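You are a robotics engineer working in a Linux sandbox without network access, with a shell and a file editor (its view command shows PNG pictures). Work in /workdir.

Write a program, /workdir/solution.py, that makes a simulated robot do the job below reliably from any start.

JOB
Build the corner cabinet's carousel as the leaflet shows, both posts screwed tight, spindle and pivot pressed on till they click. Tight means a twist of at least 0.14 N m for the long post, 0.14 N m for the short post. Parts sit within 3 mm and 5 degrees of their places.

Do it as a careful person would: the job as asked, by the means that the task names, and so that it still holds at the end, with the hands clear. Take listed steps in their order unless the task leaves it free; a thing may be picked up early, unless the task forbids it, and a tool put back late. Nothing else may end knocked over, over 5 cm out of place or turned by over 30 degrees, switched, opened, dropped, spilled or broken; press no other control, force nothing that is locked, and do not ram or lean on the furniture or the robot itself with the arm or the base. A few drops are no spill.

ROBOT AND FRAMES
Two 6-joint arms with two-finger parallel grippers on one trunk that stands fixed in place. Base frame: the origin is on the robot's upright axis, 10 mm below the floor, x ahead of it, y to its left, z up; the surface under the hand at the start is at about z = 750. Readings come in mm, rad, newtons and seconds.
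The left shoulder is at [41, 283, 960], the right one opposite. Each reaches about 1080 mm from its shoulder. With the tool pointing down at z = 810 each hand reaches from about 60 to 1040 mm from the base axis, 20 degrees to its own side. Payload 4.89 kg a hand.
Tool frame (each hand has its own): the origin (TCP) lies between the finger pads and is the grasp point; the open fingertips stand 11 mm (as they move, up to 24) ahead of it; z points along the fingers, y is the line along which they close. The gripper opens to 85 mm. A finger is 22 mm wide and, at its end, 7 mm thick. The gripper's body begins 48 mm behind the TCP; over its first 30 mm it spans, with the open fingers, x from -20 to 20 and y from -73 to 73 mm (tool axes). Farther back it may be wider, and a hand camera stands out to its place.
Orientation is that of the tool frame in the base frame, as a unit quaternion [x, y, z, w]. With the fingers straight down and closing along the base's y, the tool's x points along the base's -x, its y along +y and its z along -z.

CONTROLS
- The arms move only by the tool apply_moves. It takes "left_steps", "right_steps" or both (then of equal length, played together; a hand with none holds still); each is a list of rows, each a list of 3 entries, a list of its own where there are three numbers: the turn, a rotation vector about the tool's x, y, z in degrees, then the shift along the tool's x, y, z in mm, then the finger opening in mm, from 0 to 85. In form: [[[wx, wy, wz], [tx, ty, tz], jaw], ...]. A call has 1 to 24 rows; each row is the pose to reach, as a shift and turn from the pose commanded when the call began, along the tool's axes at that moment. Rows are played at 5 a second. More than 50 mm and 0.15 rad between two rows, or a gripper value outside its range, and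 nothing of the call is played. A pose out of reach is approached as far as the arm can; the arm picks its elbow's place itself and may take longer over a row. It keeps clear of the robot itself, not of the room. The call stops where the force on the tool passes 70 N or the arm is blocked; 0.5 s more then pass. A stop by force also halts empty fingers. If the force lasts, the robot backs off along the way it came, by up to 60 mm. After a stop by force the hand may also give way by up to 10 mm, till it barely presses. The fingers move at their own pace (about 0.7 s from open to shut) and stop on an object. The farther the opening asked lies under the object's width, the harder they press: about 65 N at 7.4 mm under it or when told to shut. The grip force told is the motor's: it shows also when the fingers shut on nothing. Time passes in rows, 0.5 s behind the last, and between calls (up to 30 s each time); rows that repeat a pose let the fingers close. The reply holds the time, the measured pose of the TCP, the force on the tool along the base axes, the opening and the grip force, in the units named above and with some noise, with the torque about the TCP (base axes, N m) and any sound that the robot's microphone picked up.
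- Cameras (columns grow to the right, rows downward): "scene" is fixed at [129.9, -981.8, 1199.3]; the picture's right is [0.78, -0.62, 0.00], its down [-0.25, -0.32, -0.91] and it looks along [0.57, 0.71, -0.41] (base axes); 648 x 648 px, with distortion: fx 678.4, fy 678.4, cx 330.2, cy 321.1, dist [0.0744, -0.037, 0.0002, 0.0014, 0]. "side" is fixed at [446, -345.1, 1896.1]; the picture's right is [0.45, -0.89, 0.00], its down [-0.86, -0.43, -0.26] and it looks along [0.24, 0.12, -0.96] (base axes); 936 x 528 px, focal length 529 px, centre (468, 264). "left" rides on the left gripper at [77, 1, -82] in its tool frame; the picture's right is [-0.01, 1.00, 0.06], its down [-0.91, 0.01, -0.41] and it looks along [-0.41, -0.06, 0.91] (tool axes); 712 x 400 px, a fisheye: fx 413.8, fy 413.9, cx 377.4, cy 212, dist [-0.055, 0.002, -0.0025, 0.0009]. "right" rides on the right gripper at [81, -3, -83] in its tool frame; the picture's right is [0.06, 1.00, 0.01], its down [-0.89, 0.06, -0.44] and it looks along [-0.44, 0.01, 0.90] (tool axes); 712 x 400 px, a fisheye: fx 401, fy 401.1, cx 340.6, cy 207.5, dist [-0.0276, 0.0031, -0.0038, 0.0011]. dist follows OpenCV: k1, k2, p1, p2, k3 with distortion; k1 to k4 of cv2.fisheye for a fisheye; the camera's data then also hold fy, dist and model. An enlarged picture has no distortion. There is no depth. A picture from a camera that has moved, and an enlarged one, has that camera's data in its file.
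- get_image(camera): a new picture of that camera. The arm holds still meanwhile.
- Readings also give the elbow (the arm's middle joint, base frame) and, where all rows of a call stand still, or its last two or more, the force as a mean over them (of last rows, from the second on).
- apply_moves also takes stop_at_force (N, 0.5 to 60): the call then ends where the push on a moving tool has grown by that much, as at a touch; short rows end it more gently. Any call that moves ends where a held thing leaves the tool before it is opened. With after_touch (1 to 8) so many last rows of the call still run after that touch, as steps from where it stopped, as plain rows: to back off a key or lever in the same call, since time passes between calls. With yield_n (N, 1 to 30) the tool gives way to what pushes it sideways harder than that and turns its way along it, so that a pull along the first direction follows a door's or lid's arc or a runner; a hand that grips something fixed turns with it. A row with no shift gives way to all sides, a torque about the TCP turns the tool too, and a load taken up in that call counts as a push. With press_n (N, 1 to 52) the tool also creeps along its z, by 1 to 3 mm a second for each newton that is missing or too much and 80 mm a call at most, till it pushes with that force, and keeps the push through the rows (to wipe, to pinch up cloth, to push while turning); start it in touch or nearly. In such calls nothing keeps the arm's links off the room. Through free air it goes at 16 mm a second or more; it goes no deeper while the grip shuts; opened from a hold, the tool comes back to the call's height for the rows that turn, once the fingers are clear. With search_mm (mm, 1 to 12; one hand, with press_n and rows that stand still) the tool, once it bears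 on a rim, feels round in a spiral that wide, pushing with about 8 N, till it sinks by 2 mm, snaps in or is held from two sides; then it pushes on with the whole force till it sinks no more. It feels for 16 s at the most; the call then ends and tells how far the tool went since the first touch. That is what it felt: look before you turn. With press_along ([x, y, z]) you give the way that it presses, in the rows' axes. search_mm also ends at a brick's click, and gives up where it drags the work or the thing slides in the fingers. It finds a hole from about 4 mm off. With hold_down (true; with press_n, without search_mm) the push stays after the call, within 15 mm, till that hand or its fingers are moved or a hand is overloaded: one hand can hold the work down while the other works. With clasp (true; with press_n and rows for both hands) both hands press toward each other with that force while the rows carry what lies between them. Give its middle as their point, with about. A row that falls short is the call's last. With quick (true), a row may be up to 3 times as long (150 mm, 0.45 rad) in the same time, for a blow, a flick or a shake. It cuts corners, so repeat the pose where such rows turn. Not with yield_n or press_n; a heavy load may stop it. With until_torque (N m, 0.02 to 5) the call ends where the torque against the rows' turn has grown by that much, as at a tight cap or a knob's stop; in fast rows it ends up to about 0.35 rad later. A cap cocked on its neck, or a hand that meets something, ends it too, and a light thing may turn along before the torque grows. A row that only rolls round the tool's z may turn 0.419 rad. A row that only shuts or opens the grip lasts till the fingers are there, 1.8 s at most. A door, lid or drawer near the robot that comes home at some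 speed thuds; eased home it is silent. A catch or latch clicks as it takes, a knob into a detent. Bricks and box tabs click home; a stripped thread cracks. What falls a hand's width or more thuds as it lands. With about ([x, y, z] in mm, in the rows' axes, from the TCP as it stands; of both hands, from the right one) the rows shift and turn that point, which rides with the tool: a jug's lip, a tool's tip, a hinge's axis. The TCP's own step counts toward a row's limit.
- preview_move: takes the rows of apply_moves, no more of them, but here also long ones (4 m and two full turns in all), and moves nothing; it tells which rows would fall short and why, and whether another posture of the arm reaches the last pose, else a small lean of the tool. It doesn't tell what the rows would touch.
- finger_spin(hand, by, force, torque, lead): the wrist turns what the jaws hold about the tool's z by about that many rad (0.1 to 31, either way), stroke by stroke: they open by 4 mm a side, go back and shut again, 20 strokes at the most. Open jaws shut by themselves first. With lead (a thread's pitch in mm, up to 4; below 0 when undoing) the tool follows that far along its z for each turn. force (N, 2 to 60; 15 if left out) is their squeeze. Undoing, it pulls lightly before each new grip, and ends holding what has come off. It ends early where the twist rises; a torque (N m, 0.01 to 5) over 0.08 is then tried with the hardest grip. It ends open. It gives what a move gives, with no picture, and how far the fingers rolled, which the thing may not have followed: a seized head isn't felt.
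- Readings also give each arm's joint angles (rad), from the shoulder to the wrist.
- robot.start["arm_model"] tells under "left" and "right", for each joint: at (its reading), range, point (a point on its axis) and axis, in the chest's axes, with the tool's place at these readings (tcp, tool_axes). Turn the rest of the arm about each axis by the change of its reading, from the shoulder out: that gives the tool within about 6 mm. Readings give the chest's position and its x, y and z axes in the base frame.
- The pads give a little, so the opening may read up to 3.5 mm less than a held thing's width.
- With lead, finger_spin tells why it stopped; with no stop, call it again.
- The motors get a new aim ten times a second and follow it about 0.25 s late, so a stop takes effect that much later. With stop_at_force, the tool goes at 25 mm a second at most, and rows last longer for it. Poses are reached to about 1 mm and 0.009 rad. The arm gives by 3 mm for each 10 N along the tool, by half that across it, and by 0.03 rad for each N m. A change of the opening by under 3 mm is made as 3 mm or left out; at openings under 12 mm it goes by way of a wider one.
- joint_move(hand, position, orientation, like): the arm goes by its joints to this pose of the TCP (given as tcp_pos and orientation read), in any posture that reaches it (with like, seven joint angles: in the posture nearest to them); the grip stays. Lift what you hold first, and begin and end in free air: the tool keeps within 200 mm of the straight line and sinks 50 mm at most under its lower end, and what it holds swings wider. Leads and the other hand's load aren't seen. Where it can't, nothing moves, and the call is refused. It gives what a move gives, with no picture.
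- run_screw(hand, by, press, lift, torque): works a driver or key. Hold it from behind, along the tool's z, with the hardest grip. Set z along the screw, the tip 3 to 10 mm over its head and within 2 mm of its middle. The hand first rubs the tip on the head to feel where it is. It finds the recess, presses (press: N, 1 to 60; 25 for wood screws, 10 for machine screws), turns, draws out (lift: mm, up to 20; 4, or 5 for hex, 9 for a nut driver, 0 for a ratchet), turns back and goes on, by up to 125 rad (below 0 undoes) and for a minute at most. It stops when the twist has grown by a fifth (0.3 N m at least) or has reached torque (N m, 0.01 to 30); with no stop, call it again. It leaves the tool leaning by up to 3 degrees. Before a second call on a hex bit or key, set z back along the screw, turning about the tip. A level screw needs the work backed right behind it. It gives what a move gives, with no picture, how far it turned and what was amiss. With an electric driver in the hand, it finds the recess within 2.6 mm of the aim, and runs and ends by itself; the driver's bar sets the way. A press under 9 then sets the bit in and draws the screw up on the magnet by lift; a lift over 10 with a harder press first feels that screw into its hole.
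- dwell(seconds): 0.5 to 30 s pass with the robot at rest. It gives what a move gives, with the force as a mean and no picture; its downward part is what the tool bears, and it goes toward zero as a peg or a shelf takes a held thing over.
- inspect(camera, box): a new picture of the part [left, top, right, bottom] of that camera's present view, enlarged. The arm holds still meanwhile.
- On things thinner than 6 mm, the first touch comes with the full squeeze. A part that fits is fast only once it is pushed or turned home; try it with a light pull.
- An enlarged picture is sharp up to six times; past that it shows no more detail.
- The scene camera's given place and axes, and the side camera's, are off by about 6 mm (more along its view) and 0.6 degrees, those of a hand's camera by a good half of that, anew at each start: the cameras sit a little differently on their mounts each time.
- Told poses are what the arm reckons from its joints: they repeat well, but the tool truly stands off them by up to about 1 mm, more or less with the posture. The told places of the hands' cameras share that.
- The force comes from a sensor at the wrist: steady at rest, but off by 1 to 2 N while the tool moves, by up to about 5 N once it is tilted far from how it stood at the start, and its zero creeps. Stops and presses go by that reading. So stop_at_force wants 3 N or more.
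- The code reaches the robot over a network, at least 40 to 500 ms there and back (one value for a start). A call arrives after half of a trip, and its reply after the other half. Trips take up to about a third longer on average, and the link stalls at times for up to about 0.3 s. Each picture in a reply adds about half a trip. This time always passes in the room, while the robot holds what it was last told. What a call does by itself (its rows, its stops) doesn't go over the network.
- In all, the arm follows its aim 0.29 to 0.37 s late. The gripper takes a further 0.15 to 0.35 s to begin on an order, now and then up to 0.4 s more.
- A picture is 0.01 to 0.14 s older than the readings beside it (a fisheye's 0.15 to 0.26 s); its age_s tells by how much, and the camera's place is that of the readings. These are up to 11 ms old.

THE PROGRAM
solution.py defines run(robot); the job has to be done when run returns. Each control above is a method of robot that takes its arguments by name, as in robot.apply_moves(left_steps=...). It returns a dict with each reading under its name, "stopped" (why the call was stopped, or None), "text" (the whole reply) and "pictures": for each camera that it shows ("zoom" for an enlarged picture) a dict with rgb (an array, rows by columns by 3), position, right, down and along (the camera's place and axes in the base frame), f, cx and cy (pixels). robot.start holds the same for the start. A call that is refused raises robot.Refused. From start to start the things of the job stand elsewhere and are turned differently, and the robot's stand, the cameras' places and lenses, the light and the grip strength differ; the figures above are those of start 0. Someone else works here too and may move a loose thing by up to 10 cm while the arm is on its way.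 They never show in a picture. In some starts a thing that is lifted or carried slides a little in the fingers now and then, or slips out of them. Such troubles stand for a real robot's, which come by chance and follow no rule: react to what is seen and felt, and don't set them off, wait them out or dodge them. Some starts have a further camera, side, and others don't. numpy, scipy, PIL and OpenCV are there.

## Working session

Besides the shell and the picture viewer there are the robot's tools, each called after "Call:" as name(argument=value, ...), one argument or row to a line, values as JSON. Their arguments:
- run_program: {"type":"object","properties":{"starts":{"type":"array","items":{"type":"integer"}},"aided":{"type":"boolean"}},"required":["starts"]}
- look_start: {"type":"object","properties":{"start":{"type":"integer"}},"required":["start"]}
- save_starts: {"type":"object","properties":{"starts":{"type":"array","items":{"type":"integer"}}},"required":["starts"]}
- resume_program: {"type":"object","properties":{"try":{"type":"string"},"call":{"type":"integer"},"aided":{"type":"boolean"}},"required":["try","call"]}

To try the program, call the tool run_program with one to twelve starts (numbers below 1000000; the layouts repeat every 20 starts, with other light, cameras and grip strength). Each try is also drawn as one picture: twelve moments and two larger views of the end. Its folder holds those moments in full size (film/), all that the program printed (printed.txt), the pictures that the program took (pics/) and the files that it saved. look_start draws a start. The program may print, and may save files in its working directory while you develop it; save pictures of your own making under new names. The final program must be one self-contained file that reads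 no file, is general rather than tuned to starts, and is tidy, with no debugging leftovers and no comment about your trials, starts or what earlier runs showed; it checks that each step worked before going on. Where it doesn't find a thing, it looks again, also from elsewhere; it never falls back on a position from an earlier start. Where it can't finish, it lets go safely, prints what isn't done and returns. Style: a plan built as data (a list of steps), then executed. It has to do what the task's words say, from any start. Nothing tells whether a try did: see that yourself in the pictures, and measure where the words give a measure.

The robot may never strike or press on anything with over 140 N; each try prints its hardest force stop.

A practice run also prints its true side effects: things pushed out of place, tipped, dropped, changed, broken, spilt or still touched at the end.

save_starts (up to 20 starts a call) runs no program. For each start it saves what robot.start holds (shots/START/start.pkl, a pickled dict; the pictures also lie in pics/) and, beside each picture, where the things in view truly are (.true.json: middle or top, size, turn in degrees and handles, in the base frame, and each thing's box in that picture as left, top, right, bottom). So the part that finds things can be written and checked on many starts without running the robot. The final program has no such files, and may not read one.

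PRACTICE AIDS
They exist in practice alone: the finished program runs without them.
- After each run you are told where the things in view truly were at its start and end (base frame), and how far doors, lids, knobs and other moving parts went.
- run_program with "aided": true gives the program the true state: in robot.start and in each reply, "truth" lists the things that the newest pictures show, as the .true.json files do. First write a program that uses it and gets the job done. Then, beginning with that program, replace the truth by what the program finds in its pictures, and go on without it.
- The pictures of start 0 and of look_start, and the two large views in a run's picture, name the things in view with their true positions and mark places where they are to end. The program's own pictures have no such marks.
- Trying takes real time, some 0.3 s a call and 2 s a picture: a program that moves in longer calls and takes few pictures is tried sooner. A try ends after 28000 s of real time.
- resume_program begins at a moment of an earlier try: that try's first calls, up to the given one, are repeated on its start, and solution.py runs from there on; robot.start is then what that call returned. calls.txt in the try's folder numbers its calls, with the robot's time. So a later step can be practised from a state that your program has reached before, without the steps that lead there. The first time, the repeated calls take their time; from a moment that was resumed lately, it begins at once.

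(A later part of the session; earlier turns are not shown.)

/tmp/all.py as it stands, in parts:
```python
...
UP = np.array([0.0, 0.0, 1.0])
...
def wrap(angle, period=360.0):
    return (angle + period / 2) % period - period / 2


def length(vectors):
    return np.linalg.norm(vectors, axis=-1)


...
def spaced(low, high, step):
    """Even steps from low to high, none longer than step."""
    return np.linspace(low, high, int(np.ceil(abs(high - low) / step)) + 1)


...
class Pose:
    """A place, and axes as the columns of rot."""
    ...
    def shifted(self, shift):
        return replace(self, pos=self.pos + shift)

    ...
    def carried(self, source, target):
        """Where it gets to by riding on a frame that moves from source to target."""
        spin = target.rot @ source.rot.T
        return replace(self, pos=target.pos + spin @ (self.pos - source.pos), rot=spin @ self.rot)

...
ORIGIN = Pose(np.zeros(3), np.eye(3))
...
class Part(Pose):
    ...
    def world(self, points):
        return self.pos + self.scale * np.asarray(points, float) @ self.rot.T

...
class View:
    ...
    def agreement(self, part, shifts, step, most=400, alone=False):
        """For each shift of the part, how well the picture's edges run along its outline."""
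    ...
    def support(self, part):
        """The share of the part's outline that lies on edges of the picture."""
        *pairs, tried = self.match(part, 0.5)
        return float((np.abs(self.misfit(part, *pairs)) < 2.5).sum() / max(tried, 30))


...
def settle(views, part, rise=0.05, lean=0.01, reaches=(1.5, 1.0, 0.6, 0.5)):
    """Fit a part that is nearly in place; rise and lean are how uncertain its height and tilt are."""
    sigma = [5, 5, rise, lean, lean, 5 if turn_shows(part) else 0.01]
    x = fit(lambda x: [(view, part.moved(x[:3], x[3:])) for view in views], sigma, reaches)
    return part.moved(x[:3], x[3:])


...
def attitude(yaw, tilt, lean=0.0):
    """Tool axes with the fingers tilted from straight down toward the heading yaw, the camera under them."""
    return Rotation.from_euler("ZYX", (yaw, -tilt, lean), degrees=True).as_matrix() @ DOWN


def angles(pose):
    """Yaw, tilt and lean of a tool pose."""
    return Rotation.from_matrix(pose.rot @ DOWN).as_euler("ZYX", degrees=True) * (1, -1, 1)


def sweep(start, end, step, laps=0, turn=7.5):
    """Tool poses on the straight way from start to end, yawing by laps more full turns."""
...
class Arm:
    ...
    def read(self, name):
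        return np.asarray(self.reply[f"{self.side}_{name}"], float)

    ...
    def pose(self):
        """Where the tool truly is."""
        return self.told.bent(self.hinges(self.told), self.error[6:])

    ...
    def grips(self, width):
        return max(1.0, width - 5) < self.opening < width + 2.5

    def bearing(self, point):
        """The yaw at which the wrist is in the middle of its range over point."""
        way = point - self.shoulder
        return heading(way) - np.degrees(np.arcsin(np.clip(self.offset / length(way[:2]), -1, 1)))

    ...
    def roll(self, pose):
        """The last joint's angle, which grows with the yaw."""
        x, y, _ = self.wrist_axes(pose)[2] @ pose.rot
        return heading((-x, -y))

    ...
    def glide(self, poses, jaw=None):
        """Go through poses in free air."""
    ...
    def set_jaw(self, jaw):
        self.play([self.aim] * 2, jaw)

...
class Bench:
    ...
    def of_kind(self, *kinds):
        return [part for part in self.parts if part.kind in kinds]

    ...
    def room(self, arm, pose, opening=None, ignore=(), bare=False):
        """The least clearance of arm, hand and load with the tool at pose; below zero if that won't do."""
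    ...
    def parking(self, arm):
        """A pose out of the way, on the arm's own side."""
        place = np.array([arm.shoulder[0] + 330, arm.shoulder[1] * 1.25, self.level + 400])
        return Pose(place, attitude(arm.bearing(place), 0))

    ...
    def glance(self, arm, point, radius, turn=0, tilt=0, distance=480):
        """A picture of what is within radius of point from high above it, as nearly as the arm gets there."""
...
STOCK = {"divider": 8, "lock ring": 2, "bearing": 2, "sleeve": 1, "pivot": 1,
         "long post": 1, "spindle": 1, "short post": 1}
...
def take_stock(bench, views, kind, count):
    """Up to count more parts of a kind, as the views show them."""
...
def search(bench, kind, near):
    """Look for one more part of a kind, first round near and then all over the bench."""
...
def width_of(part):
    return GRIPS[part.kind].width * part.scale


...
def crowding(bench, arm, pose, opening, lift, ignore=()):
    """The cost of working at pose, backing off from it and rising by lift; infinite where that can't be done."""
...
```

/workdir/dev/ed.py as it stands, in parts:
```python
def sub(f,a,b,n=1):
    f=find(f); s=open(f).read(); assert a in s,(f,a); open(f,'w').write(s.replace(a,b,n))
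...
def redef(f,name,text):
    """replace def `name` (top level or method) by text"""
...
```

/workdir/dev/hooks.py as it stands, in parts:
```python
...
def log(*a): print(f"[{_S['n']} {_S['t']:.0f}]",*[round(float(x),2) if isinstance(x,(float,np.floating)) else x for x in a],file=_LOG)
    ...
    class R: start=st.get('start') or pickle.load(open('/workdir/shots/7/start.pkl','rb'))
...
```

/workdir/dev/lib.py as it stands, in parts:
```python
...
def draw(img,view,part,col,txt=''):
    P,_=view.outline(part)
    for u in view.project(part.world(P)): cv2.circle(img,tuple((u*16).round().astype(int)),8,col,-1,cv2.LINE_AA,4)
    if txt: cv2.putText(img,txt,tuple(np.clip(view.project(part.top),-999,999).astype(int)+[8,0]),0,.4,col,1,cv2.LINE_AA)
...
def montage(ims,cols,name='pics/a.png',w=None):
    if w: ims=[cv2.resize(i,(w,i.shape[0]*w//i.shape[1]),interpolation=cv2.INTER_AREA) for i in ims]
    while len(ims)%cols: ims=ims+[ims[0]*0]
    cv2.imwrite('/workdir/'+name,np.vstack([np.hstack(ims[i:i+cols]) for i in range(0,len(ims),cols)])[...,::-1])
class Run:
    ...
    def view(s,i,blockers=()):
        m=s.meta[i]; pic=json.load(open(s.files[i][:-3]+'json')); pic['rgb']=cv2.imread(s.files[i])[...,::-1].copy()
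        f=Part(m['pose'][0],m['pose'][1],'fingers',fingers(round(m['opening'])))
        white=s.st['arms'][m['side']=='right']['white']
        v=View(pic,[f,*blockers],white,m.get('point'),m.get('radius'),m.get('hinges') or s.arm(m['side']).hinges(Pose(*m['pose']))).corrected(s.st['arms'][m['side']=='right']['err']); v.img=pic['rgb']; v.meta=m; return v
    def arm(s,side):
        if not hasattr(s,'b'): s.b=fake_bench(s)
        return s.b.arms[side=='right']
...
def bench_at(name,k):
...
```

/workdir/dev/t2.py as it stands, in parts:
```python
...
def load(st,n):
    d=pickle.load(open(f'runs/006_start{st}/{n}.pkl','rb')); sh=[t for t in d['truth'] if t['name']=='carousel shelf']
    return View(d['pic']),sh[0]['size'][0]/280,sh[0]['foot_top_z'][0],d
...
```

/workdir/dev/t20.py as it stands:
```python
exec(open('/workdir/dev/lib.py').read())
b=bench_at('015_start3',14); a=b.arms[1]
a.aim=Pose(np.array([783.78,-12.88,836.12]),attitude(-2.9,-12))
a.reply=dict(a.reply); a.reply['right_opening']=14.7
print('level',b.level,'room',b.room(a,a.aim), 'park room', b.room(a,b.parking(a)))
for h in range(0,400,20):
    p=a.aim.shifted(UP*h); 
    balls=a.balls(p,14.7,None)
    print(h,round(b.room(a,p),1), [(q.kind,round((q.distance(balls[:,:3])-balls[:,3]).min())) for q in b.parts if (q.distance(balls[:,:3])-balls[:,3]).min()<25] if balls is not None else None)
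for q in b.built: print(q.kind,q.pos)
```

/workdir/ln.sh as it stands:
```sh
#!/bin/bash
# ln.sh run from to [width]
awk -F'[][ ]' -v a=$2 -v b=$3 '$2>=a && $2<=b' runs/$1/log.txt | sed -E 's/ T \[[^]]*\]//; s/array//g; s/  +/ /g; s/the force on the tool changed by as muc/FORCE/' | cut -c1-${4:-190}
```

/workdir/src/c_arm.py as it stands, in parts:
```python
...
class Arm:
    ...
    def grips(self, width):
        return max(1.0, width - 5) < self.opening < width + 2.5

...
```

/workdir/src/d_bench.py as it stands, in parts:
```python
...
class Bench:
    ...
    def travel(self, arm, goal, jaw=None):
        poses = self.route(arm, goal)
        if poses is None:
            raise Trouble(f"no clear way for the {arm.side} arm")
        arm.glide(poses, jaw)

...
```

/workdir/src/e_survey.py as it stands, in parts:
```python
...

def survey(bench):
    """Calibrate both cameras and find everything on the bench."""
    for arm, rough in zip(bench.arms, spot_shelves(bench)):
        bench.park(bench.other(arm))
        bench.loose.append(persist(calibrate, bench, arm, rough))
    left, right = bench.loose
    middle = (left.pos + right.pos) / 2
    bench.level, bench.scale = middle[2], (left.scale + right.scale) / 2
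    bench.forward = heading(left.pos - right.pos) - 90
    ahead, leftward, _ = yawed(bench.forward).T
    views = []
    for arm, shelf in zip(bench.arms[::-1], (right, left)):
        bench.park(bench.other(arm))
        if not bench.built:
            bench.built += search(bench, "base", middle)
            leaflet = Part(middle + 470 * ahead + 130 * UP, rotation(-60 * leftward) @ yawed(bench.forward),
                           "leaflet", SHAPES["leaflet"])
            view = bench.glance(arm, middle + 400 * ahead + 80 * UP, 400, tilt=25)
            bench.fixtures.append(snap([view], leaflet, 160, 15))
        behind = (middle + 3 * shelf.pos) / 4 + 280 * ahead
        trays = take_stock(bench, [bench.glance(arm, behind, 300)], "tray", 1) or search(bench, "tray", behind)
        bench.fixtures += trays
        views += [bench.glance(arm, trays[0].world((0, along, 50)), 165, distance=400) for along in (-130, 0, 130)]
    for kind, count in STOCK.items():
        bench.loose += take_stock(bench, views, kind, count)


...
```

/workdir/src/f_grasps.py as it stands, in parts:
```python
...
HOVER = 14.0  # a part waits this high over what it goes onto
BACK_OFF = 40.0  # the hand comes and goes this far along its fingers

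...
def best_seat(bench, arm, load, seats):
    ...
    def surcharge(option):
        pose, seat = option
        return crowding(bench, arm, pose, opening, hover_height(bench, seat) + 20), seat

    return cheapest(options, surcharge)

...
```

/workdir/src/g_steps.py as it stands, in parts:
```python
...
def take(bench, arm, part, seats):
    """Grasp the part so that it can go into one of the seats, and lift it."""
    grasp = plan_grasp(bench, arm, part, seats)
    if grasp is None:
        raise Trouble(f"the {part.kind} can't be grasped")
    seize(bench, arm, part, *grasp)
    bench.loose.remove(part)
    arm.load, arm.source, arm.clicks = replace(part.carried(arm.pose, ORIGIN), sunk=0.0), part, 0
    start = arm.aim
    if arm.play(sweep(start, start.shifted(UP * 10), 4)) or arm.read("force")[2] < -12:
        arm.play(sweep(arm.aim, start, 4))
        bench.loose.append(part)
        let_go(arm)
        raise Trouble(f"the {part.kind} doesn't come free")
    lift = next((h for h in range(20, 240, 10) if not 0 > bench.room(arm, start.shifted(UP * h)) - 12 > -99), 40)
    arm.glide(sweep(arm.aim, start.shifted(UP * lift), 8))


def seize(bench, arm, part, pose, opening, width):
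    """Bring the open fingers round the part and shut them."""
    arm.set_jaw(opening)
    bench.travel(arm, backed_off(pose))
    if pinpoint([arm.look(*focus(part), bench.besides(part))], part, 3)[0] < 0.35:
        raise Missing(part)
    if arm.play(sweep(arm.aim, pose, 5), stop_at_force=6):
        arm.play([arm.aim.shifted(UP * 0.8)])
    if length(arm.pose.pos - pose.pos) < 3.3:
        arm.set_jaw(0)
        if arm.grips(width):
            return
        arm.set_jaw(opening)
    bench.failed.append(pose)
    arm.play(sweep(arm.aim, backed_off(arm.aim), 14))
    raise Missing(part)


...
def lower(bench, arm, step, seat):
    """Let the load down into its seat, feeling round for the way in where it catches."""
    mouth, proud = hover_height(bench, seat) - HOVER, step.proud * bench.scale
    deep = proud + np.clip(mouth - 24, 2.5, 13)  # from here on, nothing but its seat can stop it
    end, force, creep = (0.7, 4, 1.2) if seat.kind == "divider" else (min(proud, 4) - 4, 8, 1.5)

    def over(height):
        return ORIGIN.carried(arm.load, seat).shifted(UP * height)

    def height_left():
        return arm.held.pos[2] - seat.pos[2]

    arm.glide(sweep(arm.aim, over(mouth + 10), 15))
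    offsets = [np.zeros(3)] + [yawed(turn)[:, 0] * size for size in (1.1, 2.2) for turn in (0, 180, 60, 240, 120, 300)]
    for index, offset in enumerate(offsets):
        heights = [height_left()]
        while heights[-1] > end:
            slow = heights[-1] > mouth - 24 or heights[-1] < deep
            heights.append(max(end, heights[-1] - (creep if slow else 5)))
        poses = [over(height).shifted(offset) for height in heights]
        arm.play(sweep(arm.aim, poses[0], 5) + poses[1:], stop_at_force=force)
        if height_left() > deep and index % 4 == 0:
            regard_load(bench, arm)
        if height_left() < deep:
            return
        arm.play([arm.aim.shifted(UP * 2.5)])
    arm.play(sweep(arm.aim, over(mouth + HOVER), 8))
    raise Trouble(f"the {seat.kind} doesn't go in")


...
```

```bash
cd /workdir && n=$(grep -m1 hardest runs/015_start5/log.txt | sed -E 's/^\[([0-9]+) .*/\1/'); ./ln.sh 015_start5 $((n-8)) $((n+4)) 230; ./ln.sh 015_start18 610 637 | grep -E "PIN|STOCK"
```

```text
[159 408] l 10 [ 504.45 350.07 1014.96] [-10.6 -0.1 -0.1] F [ 1.2 -0.1 0.1] o 60.9 0.1 
[161 412] l 10 [460.21 229.32 983.76] [49.3 18. 0.2] F [0.8 1.1 0. ] o 60.9 0.0 
[162 412] PIN shelf [0.82 0.87] [561. 324.2 733.6] d [-0.1 -0.2 -0.2] r [ 0. -0. -0.] err [-0. 0.2 -0.5] yaw 0.4 tilt 0
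[162 412] GRASP left roll -40 tilt 40 o 59 0.4s
[163 422] l 2 [460.11 229.42 983.76] [49.2 18. 0.1] F [ 0.8 0.9 -0.1] o 60.9 0.1 
[164 425] l 12 [533.48 339.29 795.93] [-28.7 39.9 0.2] F [1.1 0.6 1.1] o 60.9 0.0 
[165 425] PIN shelf [0.81] [561.2 323.9 733.5] d [ 0.2 -0.3 -0.2] r [ 0. -0. 0.1] err [ 0.2 -0.1 -0.7] yaw 0.4 tilt 0
[166 429] l 8 {'stop_at_force': 6} [556.08 326.78 766.14] [-28.5 39.8 0.1] F [1.2 1.1 1.1] o 60.9 0.1 
[167 432] l 2 [555.08 327.28 767.74] [-28.3 39.6 -0.4] F [0.8 3.2 2.6] o 47.3 85.7 the force on the tool passed its limit ['stops so far: 1, the hardest at 70 N']
[168 433] l 3 [555.58 326.68 777.74] [-28.6 39.6 -0.1] F [ 0.5 0.5 -4. ] o 46.7 83.8 ['stops so far: 1, the hardest at 70 N']
[169 434] l 2 [555.78 327.18 787.54] [-28.5 39.6 -0.2] F [ 0.3 0.9 -3.7] o 46.7 83.4 ['stops so far: 1, the hardest at 70 N']
[170 439] l 20 [ 561.36 31.84 1016.53] [-62.8 39.6 -0.1] F [ 1.4 0.9 -2.8] o 46.7 82.5 ['stops so far: 1, the hardest at 70 N']
[171 439] HELD shelf [0.36, 0.86] d [-0.6 0.6 -7.3] r [-0.2 0.3 0.1] err [ 1.1 -0.3 -0.1] yaw 0.2 tilt 0 SLID
[614 1597] PIN tray [0.61 0.58] [ 812.9 -216.9 745.2] d [-12.6 76.3 0.2] r [-0. 0. -0.1] 
[618 1605] PIN pivot [0.17 0.04] [ 772.3 -178.1 766.2] d [-9.1 -1.1 -1.1] r [ 0. 0. -0.] 
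[623 1615] PIN tray [0.91 0.9 ] [ 801.6 -149.9 745.2] d [-11.4 67. 0. ] r [-0. 0. 0.] 
[627 1623] PIN pivot [0.17 0.1 ] [759.9 -99.4 767. ] d [-10.1 10.5 -0.3] r [-0. -0. -0.] 
[632 1633] PIN tray [0.91 0.9 ] [ 801.6 -150.1 745.1] d [ 0.1 -0.2 -0.1] r [-0. 0. -0.] 
[637 1643] STOCK pivot [0.92] next 0.00 1s [(([ 844., -203., 778.]), 'up')]
```

```bash
cd /workdir && grep -h "STOCK \(tray\|base\)" runs/01[345]*/log.txt | sed -E 's/array//g; s/  +/ /g' | cut -c1-75 | paste - - - | cut -c1-230; for d in runs/01[345]*; do awk -v d=$d '/STEP/{k=$5} /GRASP/{g=1} k=="shelf" && g && /stop_at_force.: 6/{getline; print d, $0; g=0}' $d/log.txt | sed -E 's/  +/ /g' | cut -c6-150; done
```

```text
[46 108] STOCK base [0.79] next 0.00 5s [(([581., -80., 760.]), 'up')]	[50 120] STOCK tray [0.89] next 0.00 3s [(([ 858., -257., 749.]), 'up')]	[59 138] STOCK tray [0.77] next 0.55 3s [(([726., 199., 748.]), 'up')]
[42 101] STOCK base [0.86] next 0.00 4s [(([ 462., -170., 759.]), 'up')]	[46 112] STOCK tray [0.99] next 0.00 4s [(([ 758., -408., 747.]), 'up')]	[55 132] STOCK tray [0.91] next 0.46 3s [(([762., 76., 747.]), 'up')]
[47 114] STOCK base [0.82] next 0.39 5s [(([ 578., -120., 754.]), 'up')]	[51 126] STOCK tray [0.92] next 0.54 3s [(([ 926., -272., 743.]), 'up')]	[60 146] STOCK tray [0.95] next 0.63 3s [(([832., 201., 743.]), 'up')]
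[47 113] STOCK base [0.82] next 0.25 5s [(([538., -30., 765.]), 'up')]	[51 126] STOCK tray [0.83] next 0.33 4s [(([ 884., -218., 754.]), 'up')]	[60 146] STOCK tray [0.78] next 0.00 3s [(([778., 268., 754.]), 'up')]
[43 96] STOCK base [0.83] next 0.00 5s [(([523., 6., 765.]), 'up')]	[47 109] STOCK tray [0.85] next 0.45 2s [(([ 881., -156., 752.]), 'up')]	[56 128] STOCK tray [0.83] next 0.68 3s [(([756., 316., 751.]), 'up')]
[48 119] STOCK base [0.85] next 0.32 5s [(([565., 26., 756.]), 'up')]	[52 133] STOCK tray [0.97] next 0.00 3s [(([ 913., -195., 744.]), 'up')]	[61 155] STOCK tray [0.91] next 0.00 3s [(([831., 287., 744.]), 'up')]
[43 101] STOCK base [0.73] next 0.00 4s [(([ 461., -170., 759.]), 'up')]	[47 113] STOCK tray [0.98] next 0.00 3s [(([ 758., -408., 747.]), 'up')]	[56 132] STOCK tray [0.91] next 0.44 3s [(([762., 76., 746.]), 'up')]
[45 114] STOCK base [0.8] next 0.33 5s [(([ 581., -240., 764.]), 'up')]	[49 127] STOCK tray [0.92] next 0.57 3s [(([ 763., -568., 752.]), 'up')]	[58 149] STOCK tray [0.79] next 0.52 3s [(([886., -74., 752.]), 'up')]
[47 116] STOCK base [0.83] next 0.00 5s [(([ 648., -165., 771.]), 'up')]	[51 130] STOCK tray [0.95] next 0.50 3s [(([ 880., -388., 760.]), 'up')]	[60 151] STOCK tray [0.9] next 0.43 3s [(([847., 118., 760.]), 'up')]
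[47 116] STOCK base [0.82] next 0.37 5s [(([ 579., -120., 754.]), 'up')]	[51 129] STOCK tray [0.91] next 0.00 3s [(([ 926., -272., 742.]), 'up')]	[60 149] STOCK tray [0.95] next 0.65 3s [(([833., 201., 743.]), 'up')]
[47 125] STOCK base [0.82] next 0.00 5s [(([597., -21., 760.]), 'up')]	[51 139] STOCK tray [0.93] next 0.55 3s [(([ 918., -220., 748.]), 'up')]	[60 160] STOCK tray [0.81] next 0.54 4s [(([792., 278., 748.]), 'up')]
[47 114] STOCK base [0.79] next 0.25 5s [(([538., -31., 765.]), 'up')]	[51 128] STOCK tray [0.84] next 0.33 4s [(([ 884., -218., 754.]), 'up')]	[60 148] STOCK tray [0.8] next 0.00 4s [(([777., 269., 754.]), 'up')]
[43 98] STOCK base [0.79] next 0.00 5s [(([523., 5., 765.]), 'up')]	[47 110] STOCK tray [0.86] next 0.32 2s [(([ 881., -156., 752.]), 'up')]	[56 128] STOCK tray [0.86] next 0.60 3s [(([756., 316., 752.]), 'up')]
[44 119] STOCK base [0.87] next 0.00 5s [(([444., 59., 767.]), 'up')]	[48 134] STOCK tray [0.6] next 0.46 3s [(([ 826., -293., 756.]), 'up')]	[57 157] STOCK tray [0.74] next 0.00 4s [(([687., 330., 756.]), 'up')]
[47 112] STOCK base [0.7] next 0.00 4s [(([ 615., -167., 760.]), 'up')]	[51 124] STOCK tray [0.95] next 0.31 3s [(([ 897., -355., 748.]), 'up')]	[60 142] STOCK tray [0.62] next 0.00 3s [(([782., 156., 748.]), 'up')]
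[48 120] STOCK base [0.82] next 0.00 4s [(([566., 26., 756.]), 'up')]	[52 133] STOCK tray [0.97] next 0.00 3s [(([ 913., -196., 745.]), 'up')]	[61 154] STOCK tray [0.92] next 0.00 3s [(([831., 287., 744.]), 'up')]
013_start2 [157 360] l 2 [468.49 188.27 771.07] [34.9 39.8 0.2] F [ 0.6 -0.1 1.1] T [0.45 0.16 0.18] o 46.4 58.8 
013_start2 [412 934] r 2 [ 586.16 -352.81 771.87] [-18.2 39.7 0.2] F [-0.7 3.2 10.3] T [-0.34 1.51 -0.31] o 46.4 59.7 
013_start7 [162 399] r 2 [ 457.61 -560.61 769.95] [-90.8 39.8 -0.3] F [-0.6 0.2 1.4] T [0.08 0.03 0.13] o 47.3 67.5 
014_start1 [173 432] l 2 [527.12 191.55 765.07] [-50.1 39.6 -0.3] F [2.3 2.1 6.2] T [ 0.1 1.04 -0.36] o 46.8 44.8 
014_start12 [162 406] l 2 [468.37 255.95 776.24] [41.9 40. 0. ] F [ 0.7 1.3 -0.5] T [-0.02 -0.29 0.05] o 45.6 81.1 
014_start12 [425 1036] r 2 [ 589.05 -374.85 777.14] [-31.4 40. 0.1] F [ 0.2 -3.7 3.3] T [ 0.41 -0.4 0.27] o 45.1 81.2 
014_start14 [154 357] l 2 [449. 296.32 773.91] [74.8 39.9 0.2] F [-1.3 -3. 4.4] T [0.47 0.13 0.29] o 49.6 44.3 
014_start14 [434 977] r 2 [ 622.95 -314.97 774.92] [-29.3 40. -0. ] F [1. 0.6 3.6] T [ 0.04 0.45 -0.17] o 49.6 45.0 
014_start5 [166 430] l 2 [555.46 326.82 767.33] [-28.3 40. -0.3] F [-1.6 -0.4 16.6] T [ 0.83 -0.57 0.21] o 47.3 85.7 
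014_start5 [182 471] l 2 [553.36 327.32 767.03] [-28.5 39.7 -0.2] F [-6.1 1.7 18.6] T [ 0.42 -0.94 0.53] o 47.3 86.0 
014_start5 [198 511] l 2 [550.56 327.42 767.53] [-28.8 39.5 -0.4] F [-2.6 0.5 12.1] T [ 0.91 -0.61 0.65] o 46.7 80.4 
014_start5 [214 552] l 2 [548.76 326.92 767.13] [-28.9 39.8 -0.4] F [ 1.1 -2.1 2.7] T [0.49 0.3 0.03] o 47.3 82.8 
014_start5 [230 592] l 2 [548.36 326.42 766.73] [-29.1 39.3 -0.4] F [ 2.7 -1.5 3.6] T [-0.12 -0.26 -0.33] o 47.6 82.6 
014_start7 [163 400] r 2 [ 457.35 -559.6 769.59] [-91. 40.1 -0.3] F [-1.1 1.4 4.5] T [-0.62 -0.47 0.06] o 47.3 67.2 
014_start7 [490 1152] l 2 [478.29 160.02 769.23] [-36.6 39.7 -0.5] F [-1.3 -2.2 15.1] T [ 2.41 0.47 -0.21] o 47.3 67.3 
014_start7 [506 1188] l 2 [477.49 159.62 769.33] [-37.3 40. -0.1] F [ 0.4 0.4 15.5] T [ 1.24 1.7 -0.09] o 47.3 68.4 
014_start7 [522 1226] l 2 [475.79 160.42 769.35] [-37.4 39.7 -0.4] F [ 1.4 1.4 -1.8] T [-0.33 0.04 -0.13] o 47.3 69.2 
014_start7 [538 1263] l 2 [475.69 160.72 769.35] [-37.9 39.7 -0.1] F [ 0.3 2. -1.3] T [-0.22 0.01 -0.06] o 47.5 66.3 
014_start7 [554 1301] l 2 [476.44 153.3 769.04] [52. 40.1 0.1] F [ 1.1 -2.2 2.8] T [0.56 0.2 0.26] o 47.3 67.1 
014_start8 [161 422] r 2 [ 451.02 -579.79 774.42] [-128.8 39.4 0.1] F [0.8 0.5 0. ] T [ 0.19 -0.19 0. ] o 46.8 57.6 
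014_start8 [421 1065] l 2 [624.3 45.99 774.64] [14.8 39.7 0.2] F [-3.4 -1.1 5.6] T [0.11 0.43 0.2 ] o 46.8 57.5 
015_start0 [167 424] l 2 [607.08 98.16 782.97] [-33.9 39.8 -0.2] F [-0.8 -1.5 -0.6] T [ 0.14 -0.18 0.2 ] o 45.2 59.4 
015_start0 [437 1077] r 2 [ 622.82 -496.85 783. ] [-61.7 39.7 0. ] F [ 0.9 -3.6 13.8] T [ 1.45 0.22 -0.04] o 44.8 60.1 
015_start1 [175 440] l 2 [527.09 192.49 765.85] [-50.3 40. 0.2] F [-1.2 1.3 8. ] T [0.73 0. 0.28] o 46.4 46.6 
015_start1 [460 1123] r 2 [ 640.11 -397.51 765.05] [-16.5 39.9 -0. ] F [0.5 0.9 1.5] T [-0.25 -0.39 -0.06] o 46.8 46.2 
015_start11 [160 427] l 2 [526.57 288.93 771.66] [58.5 39.8 0. ] F [-4.1 -0.5 4.6] T [-0.22 0.14 -0.18] o 44.6 49.8 
015_start11 [428 1108] r 2 [ 700.66 -449.62 770.83] [-11.7 39.7 -0.1] F [0.4 0.1 2.1] T [-0.02 0.37 -0.02] o 45.7 50.2 
015_start12 [165 413] l 2 [467.43 256.16 776.23] [42. 40. -0.1] F [-0.6 -0.1 2.4] T [ 0.65 -0.34 0.12] o 45.6 81.0 
015_start12 [435 1060] r 2 [ 588.27 -374.7 776.75] [-31.2 39.9 -0.1] F [-0.1 -2.8 4.6] T [ 0.46 -0.55 0.35] o 45.6 80.3 
015_start14 [156 361] l 2 [449.29 296.19 774.6 ] [75.2 40.1 -0.1] F [-0.9 -3.2 5.2] T [0.3 0.57 0.3 ] o 49.6 44.6 
015_start14 [425 963] r 2 [ 623.37 -315.37 774.97] [-29.2 40.1 -0.1] F [0.7 1.1 5. ] T [-0.05 0.61 -0.13] o 49.6 44.7 
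015_start18 [158 426] l 2 [399.49 343.01 778.2 ] [123.9 39.9 -0.1] F [-1.7 -0.3 4.5] T [-0.04 -0.16 -0.06] o 46.4 44.0 
015_start18 [427 1113] r 2 [ 524.03 -245.18 778.18] [-32.4 39.8 -0.1] F [0.1 2.2 2.5] T [-0.44 0.05 -0.3 ] o 46.8 44.0 
015_start3 [160 386] l 2 [478.29 163.93 772.04] [-49. 39.6 0.2] F [1.5 0.2 2.2] T [0.24 0.18 0.02] o 46.5 82.7 
015_start3 [446 1034] r 2 [ 613.31 -527.69 771.06] [-5.3 40.1 -0.1] F [-3. 2.3 6.9] T [-0.27 -1.27 0.08] o 46.5 82.5 
015_start5 [167 432] l 2 [555.08 327.28 767.74] [-28.3 39.6 -0.4] F [0.8 3.2 2.6] T [-0.7 0.94 -0.32] o 47.3 85.7 the force on the tool passed it
015_start5 [440 1088] r 2 [ 617.17 -286.08 767.29] [-32.1 39.9 0.3] F [ 3.1 -0.2 10.7] T [ 0.2 2.12 -0.4 ] o 47.3 86.2 ['stops so far: 1, the har
```

```bash
cd /workdir && cat dev/ed.py && cat > dev/t21.py <<'EOF'
exec(open('/workdir/dev/lib.py').read())
ims=[]
for name,n in (('015_start18',48),('015_start18',57),('015_start3',60)):
    r=Run(name); i=[m['n'] for m in r.meta].index(n); v=r.view(i); b=bench_at(name,0)
    for p in b.fixtures: draw(v.img,v,p,(255,0,255))
    ims.append(v.img)
montage(ims,3,w=520)
EOF
python3 dev/t21.py
```

```text
def sub(f,a,b,n=1):
    f=find(f); s=open(f).read(); assert a in s,(f,a); open(f,'w').write(s.replace(a,b,n))
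def find(f):
    import glob
    return f if '/' in f else glob.glob(f'/workdir/src/{f}_*.py')[0]
def redef(f,name,text):
    """replace def `name` (top level or method) by text"""
    import ast
    f=find(f); s=open(f).read(); L=s.split('\n')
    n=[n for n in ast.walk(ast.parse(s)) if isinstance(n,(ast.FunctionDef,ast.ClassDef)) and n.name==name]; assert len(n)==1,(name,len(n)); n=n[0]
    a=min([n.lineno]+[d.lineno for d in n.decorator_list])-1; b=n.end_lineno
    if not text:
        while b<len(L) and not L[b]: b+=1
    open(f,'w').write('\n'.join(L[:a]+(text.strip('\n').split('\n') if text else [])+L[b:]))
```

View /workdir/pics/a.png

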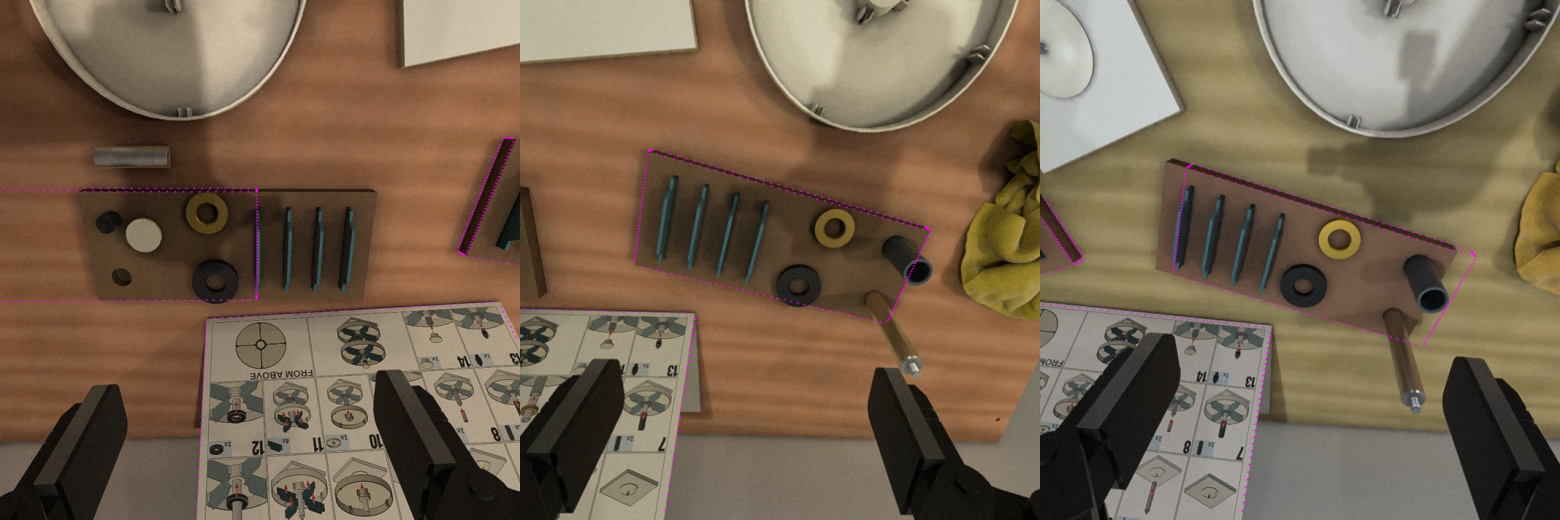

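```bash
cd /workdir && cat > dev/t22.py <<'EOF'
exec(open('/workdir/dev/lib.py').read())
import re
for d in sorted(glob.glob('runs/015*'))+['runs/014_start7','runs/014_start8','runs/013_start2']:
    name=d[5:]
    try: r=Run(name); b=bench_at(name,0)
    except Exception as e: print(name,e); continue
    ns=[int(x) for x in re.findall(r'\[(\d+) \d+\] STOCK tray',open(d+'/log.txt').read())][:2]
    out=[]
    for n,tray in zip(ns,b.of_kind('tray')):
        v=r.view([m['n'] for m in r.meta].index(n))
        shifts=tray.rot[:,1]*spaced(-180,180,0.7)[:,None]
        a=v.agreement(tray,shifts,1,alone=True); k=a.argmax()
        t2=settle([v],tray.shifted(shifts[k]))
        second=a[np.abs(np.arange(len(a))-k)>12].max()
        out.append('%.2f -> %.2f shift %.0f (a %.2f next %.2f)'%(v.support(tray),v.support(t2),length(shifts[k]),a[k],second))
    print(name,out)
EOF
python3 dev/t22.py
```

```text
015_start0 ['0.95 -> 0.95 shift 0 (a 0.73 next 0.51)', '0.90 -> 0.90 shift 0 (a 0.73 next 0.54)']
015_start1 ['0.91 -> 0.91 shift 0 (a 0.73 next 0.55)', '0.95 -> 0.95 shift 0 (a 0.80 next 0.56)']
015_start11 ['0.93 -> 0.93 shift 0 (a 0.81 next 0.62)', '0.81 -> 0.81 shift 0 (a 0.62 next 0.57)']
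015_start12 ['0.84 -> 0.84 shift 0 (a 0.57 next 0.47)', '0.80 -> 0.80 shift 0 (a 0.51 next 0.41)']
015_start14 ['0.86 -> 0.86 shift 0 (a 0.66 next 0.53)', '0.86 -> 0.86 shift 0 (a 0.70 next 0.60)']
015_start18 ['0.60 -> 0.85 shift 145 (a 0.52 next 0.42)', '0.74 -> 0.74 shift 0 (a 0.52 next 0.46)']
015_start3 ['0.95 -> 0.95 shift 0 (a 0.76 next 0.55)', '0.62 -> 0.87 shift 25 (a 0.64 next 0.51)']
015_start5 ['0.97 -> 0.97 shift 0 (a 0.82 next 0.53)', '0.92 -> 0.92 shift 0 (a 0.80 next 0.56)']
014_start7 ['0.98 -> 0.98 shift 0 (a 0.83 next 0.57)', '0.91 -> 0.91 shift 0 (a 0.77 next 0.58)']
014_start8 ['0.92 -> 0.92 shift 0 (a 0.64 next 0.54)', '0.79 -> 0.79 shift 0 (a 0.64 next 0.59)']
013_start2 ['0.89 -> 0.89 shift 0 (a 0.70 next 0.50)', '0.77 -> 0.77 shift 0 (a 0.52 next 0.37)']
```

```bash
cd /workdir && cat > /tmp/e.py <<'EOF'
exec(open('dev/ed.py').read())
# 1. route fallback
redef('d','route','''
    def explore(self, arm, start, goal, clear):
        """Such lists of poses, found by trying poses at random from both ends; clear tests a leg."""
        dice = np.random.default_rng(0)
        heads, tails = [[start]], [[goal]]
        for paths in (heads, tails) * 150:
            place = paths[dice.integers(len(paths))][-1].pos + dice.normal(50 * UP, 90)
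            via = Pose(place, attitude(arm.bearing(place) + dice.normal(0, 35), dice.uniform(0, 45)))
            for ends in (heads, tails):
                ends.sort(key=lambda path: length(path[-1].pos - place) + 60 * len(path))
            head = next(([*path, via] for path in heads[:3] if clear(path[-1], via)), None)
            tail = next(([*path, via] for path in tails[:3] if clear(via, path[-1])), None)
            if head and tail:
                yield head[1:] + tail[-2:0:-1]
            heads += [head] if head else []
            tails += [tail] if tail else []

    def route(self, arm, goal, thorough=False):
        """Tool poses that lead to goal well clear of everything, or None."""
        start = arm.aim
        ends = [(start, max(-10, self.room(arm, start))), (goal, self.room(arm, goal))]

        def leg(margin, growth, first, last):
            swing = arm.roll(last) - arm.roll(first) - wrap(angles(last) - angles(first))[0]
            poses = sweep(first, last, 45 if arm.load is None else 32, round(swing / 360))
            for index in np.argsort((np.arange(len(poses)) + 1) * 0.618 % 1):
                wanted = min(margin, *(room - 3 + growth * length(poses[index].pos - end.pos) for end, room in ends))
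                if max(-10, self.room(arm, poses[index])) < wanted:
                    return None
            return [*poses, last]

        wide, narrow = (functools.cache(functools.partial(leg, *margins)) for margins in ((25, 0.2), (12, 0.04)))
        detours = self.detours(arm, start, goal)
        ways = [(wide, detours), (narrow, detours), (narrow, self.explore(arm, start, goal, narrow) if thorough else ())]
        for clear, options in ways if ends[1][1] >= 0 else ():
            for between in options:
                pairs = [(first, last) for first, last in itertools.pairwise([start, *between, goal])
                         if length(last.pos - first.pos) > 0.01 or last.rot is not first.rot]
                if all(clear(*pair) for pair in pairs[-1:] + pairs[:-1]):
                    return [pose for pair in pairs for pose in clear(*pair)] or [goal]
        return None
''')
sub('d','poses = self.route(arm, goal)\n','poses = self.route(arm, goal, thorough=True)\n')
# 3. trays
sub('e','''        behind = (middle + 3 * shelf.pos) / 4 + 280 * ahead
        trays = take_stock(bench, [bench.glance(arm, behind, 300)], "tray", 1) or search(bench, "tray", behind)
        bench.fixtures += trays
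        views += [bench.glance(arm, trays[0].world((0, along, 50)), 165, distance=400) for along in (-130, 0, 130)]
''','''        tray = find_tray(bench, arm, (middle + 3 * shelf.pos) / 4 + 280 * ahead)
        bench.fixtures.append(tray)
        views += [bench.glance(arm, tray.world((0, along, 50)), 165, distance=400) for along in (-130, 0, 130)]
''')
sub('e','def survey(bench):','''def find_tray(bench, arm, near):
    """Find a tray, taking care over its ends, which look much like the dividers in it."""
    view = bench.glance(arm, near, 300)
    for tray in take_stock(bench, [view], "tray", 1):
        shifts = tray.rot[:, 1] * spaced(-180, 180, 0.7)[:, None]
        slid = settle([view], tray.shifted(shifts[view.agreement(tray, shifts, 1, alone=True).argmax()]))
        return max(tray, slid, key=view.support)
    return search(bench, "tray", near)[0]


def survey(bench):''')
# 2. closed fingers at the seat
sub('f','''        pose, seat = option
        return crowding(''','''        pose, seat = option
        if bench.room(arm, pose.shifted(UP * (DROP - 2)), width_of(load), bare=True) < 0:
            return np.inf, None
        return crowding(''')
sub('f','BACK_OFF = 40.0','DROP = 7.0  # a part may be let go this high over its seat\nBACK_OFF = 40.0')
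sub('g','''    deep = proud + np.clip(mouth - 24, 2.5, 13)  # from here on, nothing but its seat can stop it
    end, force, creep = (0.7, 4, 1.2) if seat.kind == "divider" else (min(proud, 4) - 4, 8, 1.5)

    def over(height):
        return ORIGIN.carried(arm.load, seat).shifted(UP * height)
''','''    deep = proud + np.clip(mouth - 24, 2.5, 13)  # from here on, nothing but its seat can stop it
    end, force, creep = (0.7, 4, 1.2) if seat.kind == "divider" else (min(proud, 4) - 4, 8, 1.5)
    if seat.kind == "spindle":  # the pads may meet the post before it is down
        deep = DROP

    def over(height):
        return ORIGIN.carried(arm.load, seat).shifted(UP * height)
''')
# 4. light first grip on a shelf
sub('g','''        arm.set_jaw(0)
        if arm.grips(width):''','''        arm.set_jaw(width - 3.5 if part.kind == "shelf" else 0)  # a hard grip would lever a shelf against the bench
        if arm.grips(width):''')
sub('g','''    arm.glide(sweep(arm.aim, start.shifted(UP * lift), 8))
''','''    arm.glide(sweep(arm.aim, start.shifted(UP * lift), 8), jaw=0)
''')
sub('c','''        return max(1.0, width - 5) < self.opening < width + 2.5''','''        return max(1.0, width - 5) < self.opening < width + 2.5 and self.read("grip_force") > 6''')
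EOF
python3 /tmp/e.py && cat >> dev/t20.py <<'EOF'
t=time.time(); R=b.route(a,b.parking(a),True); print(time.time()-t, len(R)); 
for p in R[::2]: print(p.pos,angles(p),round(b.room(a,p)))
EOF
python3 dev/t20.py | tail -22
```

```text
bearing [ 614.4  -164.06  926.88]
shelf [ 615.61 -164.95  936.08]
divider [ 571.99 -100.22  938.74]
divider [ 680.91 -121.52  939.3 ]
0.8691539764404297 33
[799.15 -20.36 846.32] [ 3.15 -8.34 -0.  ] 20
[829.9  -35.33 866.73] [15.26 -1.03  0.  ] 17
[860.64 -50.3  887.14] [27.36  6.29  0.  ] 27
[891.39 -65.26 907.55] [39.47 13.61  0.  ] 40
[906.76 -72.75 917.76] [45.52 17.27  0.  ] 40
[ 846.23 -114.62  962.15] [34.29 20.37  0.  ] 33
[ 785.71 -156.5  1006.55] [23.06 23.47  0.  ] 31
[ 725.18 -198.38 1050.95] [11.82 26.57 -0.  ] 40
[ 664.65 -240.26 1095.35] [ 0.59 29.67  0.  ] 40
[ 604.13 -282.13 1139.75] [-10.64  32.77  -0.  ] 40
[ 543.6  -324.01 1184.15] [-21.87  35.88   0.  ] 40
[ 483.07 -365.89 1228.55] [-33.1   38.98  -0.  ] 40
[ 422.54 -407.76 1272.95] [-44.33  42.08   0.  ] 40
[ 417.12 -427.32 1250.41] [-43.67  35.07   0.  ] 40
[ 406.27 -466.44 1205.33] [-42.36  21.04   0.  ] 40
[ 395.42 -505.56 1160.25] [-41.04   7.01   0.  ] 40
[ 390.   -525.12 1137.71] [-40.39  -0.     0.  ] 40
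```

```bash
cd /workdir && cat > dev/t23.py <<'EOF'
import glob,pickle,sys,re,numpy as np
for d in sorted(glob.glob('runs/'+sys.argv[1]+'*')):
    st=pickle.load(open(d+'/state.pkl','rb')); last=None; out=[]
    steps=[(int(a),b) for a,b in re.findall(r'\[(\d+) \d+\] STEP (\d+)',open(d+'/log.txt').read())]
    for m in st['views']:
        for t in m['truth']:
            if t['name']=='carousel base':
                cur=np.r_[t['centre'][:2],t['yaw']]
                if last is not None and (np.abs(cur-last)>1.2).any(): out.append(f"s{([b for a,b in steps if a<m['n']] or ['-'])[-1]}:{(cur-last).round().astype(int).tolist()}"); last=cur
                if last is None: last=cur
    print(d,*out)
EOF
python3 dev/t23.py 015; awk '/STEP 0/{f=1} /STEP 1 /{f=0} f' runs/015_start11/log.txt | grep -A60 "stop_at_force': 8" | sed -E 's/  +/ /g; s/\[[0-9. -]* ([0-9.]+) *\] \[/z \1 [/' | cut -c1-170 | tail -32
```

```text
runs/015_start0
runs/015_start1
runs/015_start11 s0:[1, 0, -12]
runs/015_start12 s0:[0, 0, -16] s9:[0, 0, -2] s17:[-2, 0, 0]
runs/015_start14
runs/015_start18 s0:[1, -1, -10]
runs/015_start3 s9:[0, 1, -8]
runs/015_start5 s0:[0, -1, -5] s9:[0, 1, -4]
[89 254] l 12 z 924.47 [137.7 0. -0. ] F [0.7 0.1 0.1] T [-0.03 0.1 0. ] o 32.8 0.1 
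[90 256] l 2 z 924.57 [137.5 0. -0. ] F [1.1 0.6 0.4] T [-0.05 0.11 0. ] o 23.0 52.9 
[91 257] l 1 z 924.57 [137.5 0.1 0. ] F [0.1 0.7 4.2] T [0. 0.11 0. ] o 23.0 52.5 
[92 263] l 24 {'until_torque': 0.1} z 923.37 [165.7 0.1 -0. ] F [0. 1. 6.7] T [0. 0.15 0.01] o 23.0 52.7 
[93 264] l 1 z 923.37 [165.7 0. -0. ] F [0.7 0.4 0.5] T [-0.03 0.08 0. ] o 23.0 52.5 
[94 266] l 2 z 923.37 [165.7 0. -0. ] F [0.4 0.2 0.6] T [-0.02 0.07 0.01] o 32.8 0.0 
[95 270] l 17 z 923.37 [137.9 0. -0. ] F [0.7 0.2 0.4] T [-0.03 0.08 0. ] o 32.8 0.2 
[96 272] l 2 z 923.47 [137.7 0. -0. ] F [0.4 0. 0.5] T [-0.05 0.08 0.01] o 23.0 52.3 
[97 274] l 1 z 923.47 [137.7 0. -0. ] F [-0.2 0.3 4.6] T [0.01 0.11 0. ] o 23.0 53.1 
[98 280] l 24 {'until_torque': 0.1} z 922.17 [165.9 0.1 -0. ] F [-1.1 0.7 6.4] T [ 0.03 0.08 -0.01] o 23.0 52.1 
[99 281] l 1 z 922.17 [165.7 0. -0. ] F [0. 0.2 0.2] T [-0.01 0.04 -0.02] o 23.0 53.2 
[100 283] l 2 z 922.17 [165.7 0. -0. ] F [ 0.3 -0.1 0.1] T [ 0.03 0.05 -0.01] o 32.8 0.1 
[101 288] l 17 z 921.87 [137.9 0. -0. ] F [-0.1 0.4 0. ] T [-0.06 -0.02 0.01] o 32.8 0.0 
[102 290] l 2 z 922.07 [137.8 0. -0. ] F [-0.1 0.2 0.1] T [-0.05 -0.01 0. ] o 23.0 52.8 
[103 291] l 1 z 921.97 [137.8 0. -0. ] F [-1. 0.6 4.2] T [-0.04 -0.01 0. ] o 23.0 53.0 
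[104 297] l 24 {'until_torque': 0.1} z 920.67 [165.7 0. -0.2] F [-0.8 1.1 6.9] T [-0.04 0.12 0.02] o 23.0 52.8 
[105 298] l 1 z 920.67 [165.7 0. -0. ] F [0.2 0.4 0.9] T [-0.05 0.02 -0.02] o 23.0 52.6 
[106 300] l 2 z 920.67 [165.7 0. -0. ] F [0.5 0.2 0.4] T [-0.03 0.05 0. ] o 32.8 0.1 
[107 304] l 17 z 920.77 [137.7 0.2 0.2] F [ 0.9 -0.1 0. ] T [ 0.01 0.11 -0.01] o 32.8 0.0 
[108 306] l 2 z 920.87 [137.5 0.2 0.2] F [0.8 0.5 0.5] T [-0.04 0.07 0.01] o 23.0 52.5 
[109 308] l 1 z 920.87 [137.5 0.2 0.2] F [0. 0.8 6.5] T [0.02 0.16 0.01] o 23.0 53.2 
[110 310] l 24 {'until_torque': 0.1} z 920.37 [45.4 0.1 -0. ] F [0.6 0.1 0.5] T [-0.09 -0.02 -0.07] o 23.0 52.3 the torque grew by the amount asked; th 
[111 312] l 3 z 920.37 [45.6 0.1 0.1] F [-4.1 3.3 23.1] T [ 0.04 0.18 -0.05] o 23.0 52.4 
[112 313] l 2 z 920.27 [42.1 0.2 0.1] F [-3.4 3.3 23.1] T [0.04 0.31 0.11] o 23.0 52.1 
[113 315] l 2 z 920.27 [38.1 0.2 0.1] F [-3.7 2.9 23.1] T [0.1 0.23 0.1 ] o 23.0 52.8 
[114 316] l 2 z 920.27 [35.2 0.3 0.1] F [-4.6 3.1 22.5] T [0.04 0.14 0.64] o 23.0 53.0 
[115 318] l 3 z 920.27 [34.3 0.2 -0. ] F [0.4 0.4 0.3] T [-0.07 -0.05 0.21] o 23.0 52.9 
[116 320] l 2 z 920.27 [33.8 0.1 0.3] F [ 0. 0.2 -0.1] T [-0.01 -0.03 0.01] o 32.0 0.0 
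[117 321] l 3 z 960.47 [33.9 0.1 0.3] F [ 0.1 0.4 -0.3] T [-0.06 0. 0. ] o 32.0 0.0 
[118 323] l 3 z 1035.27 [32.3 0.1 0.3] F [ 0.2 0.6 -0.3] T [-0.06 0.02 -0.01] o 32.0 0.1 
[120 327] l 7 z 1019.13 [17.1 35.9 -0.2] F [-1.7 1.3 0.1] T [-0.14 -0.21 -0.09] o 32.0 0.0 
[121 327] PIN long post z 0.71 [598.4 -19.9 768.6] d [0.8 0. 0.1] r [-0. -0. 0.] 
```

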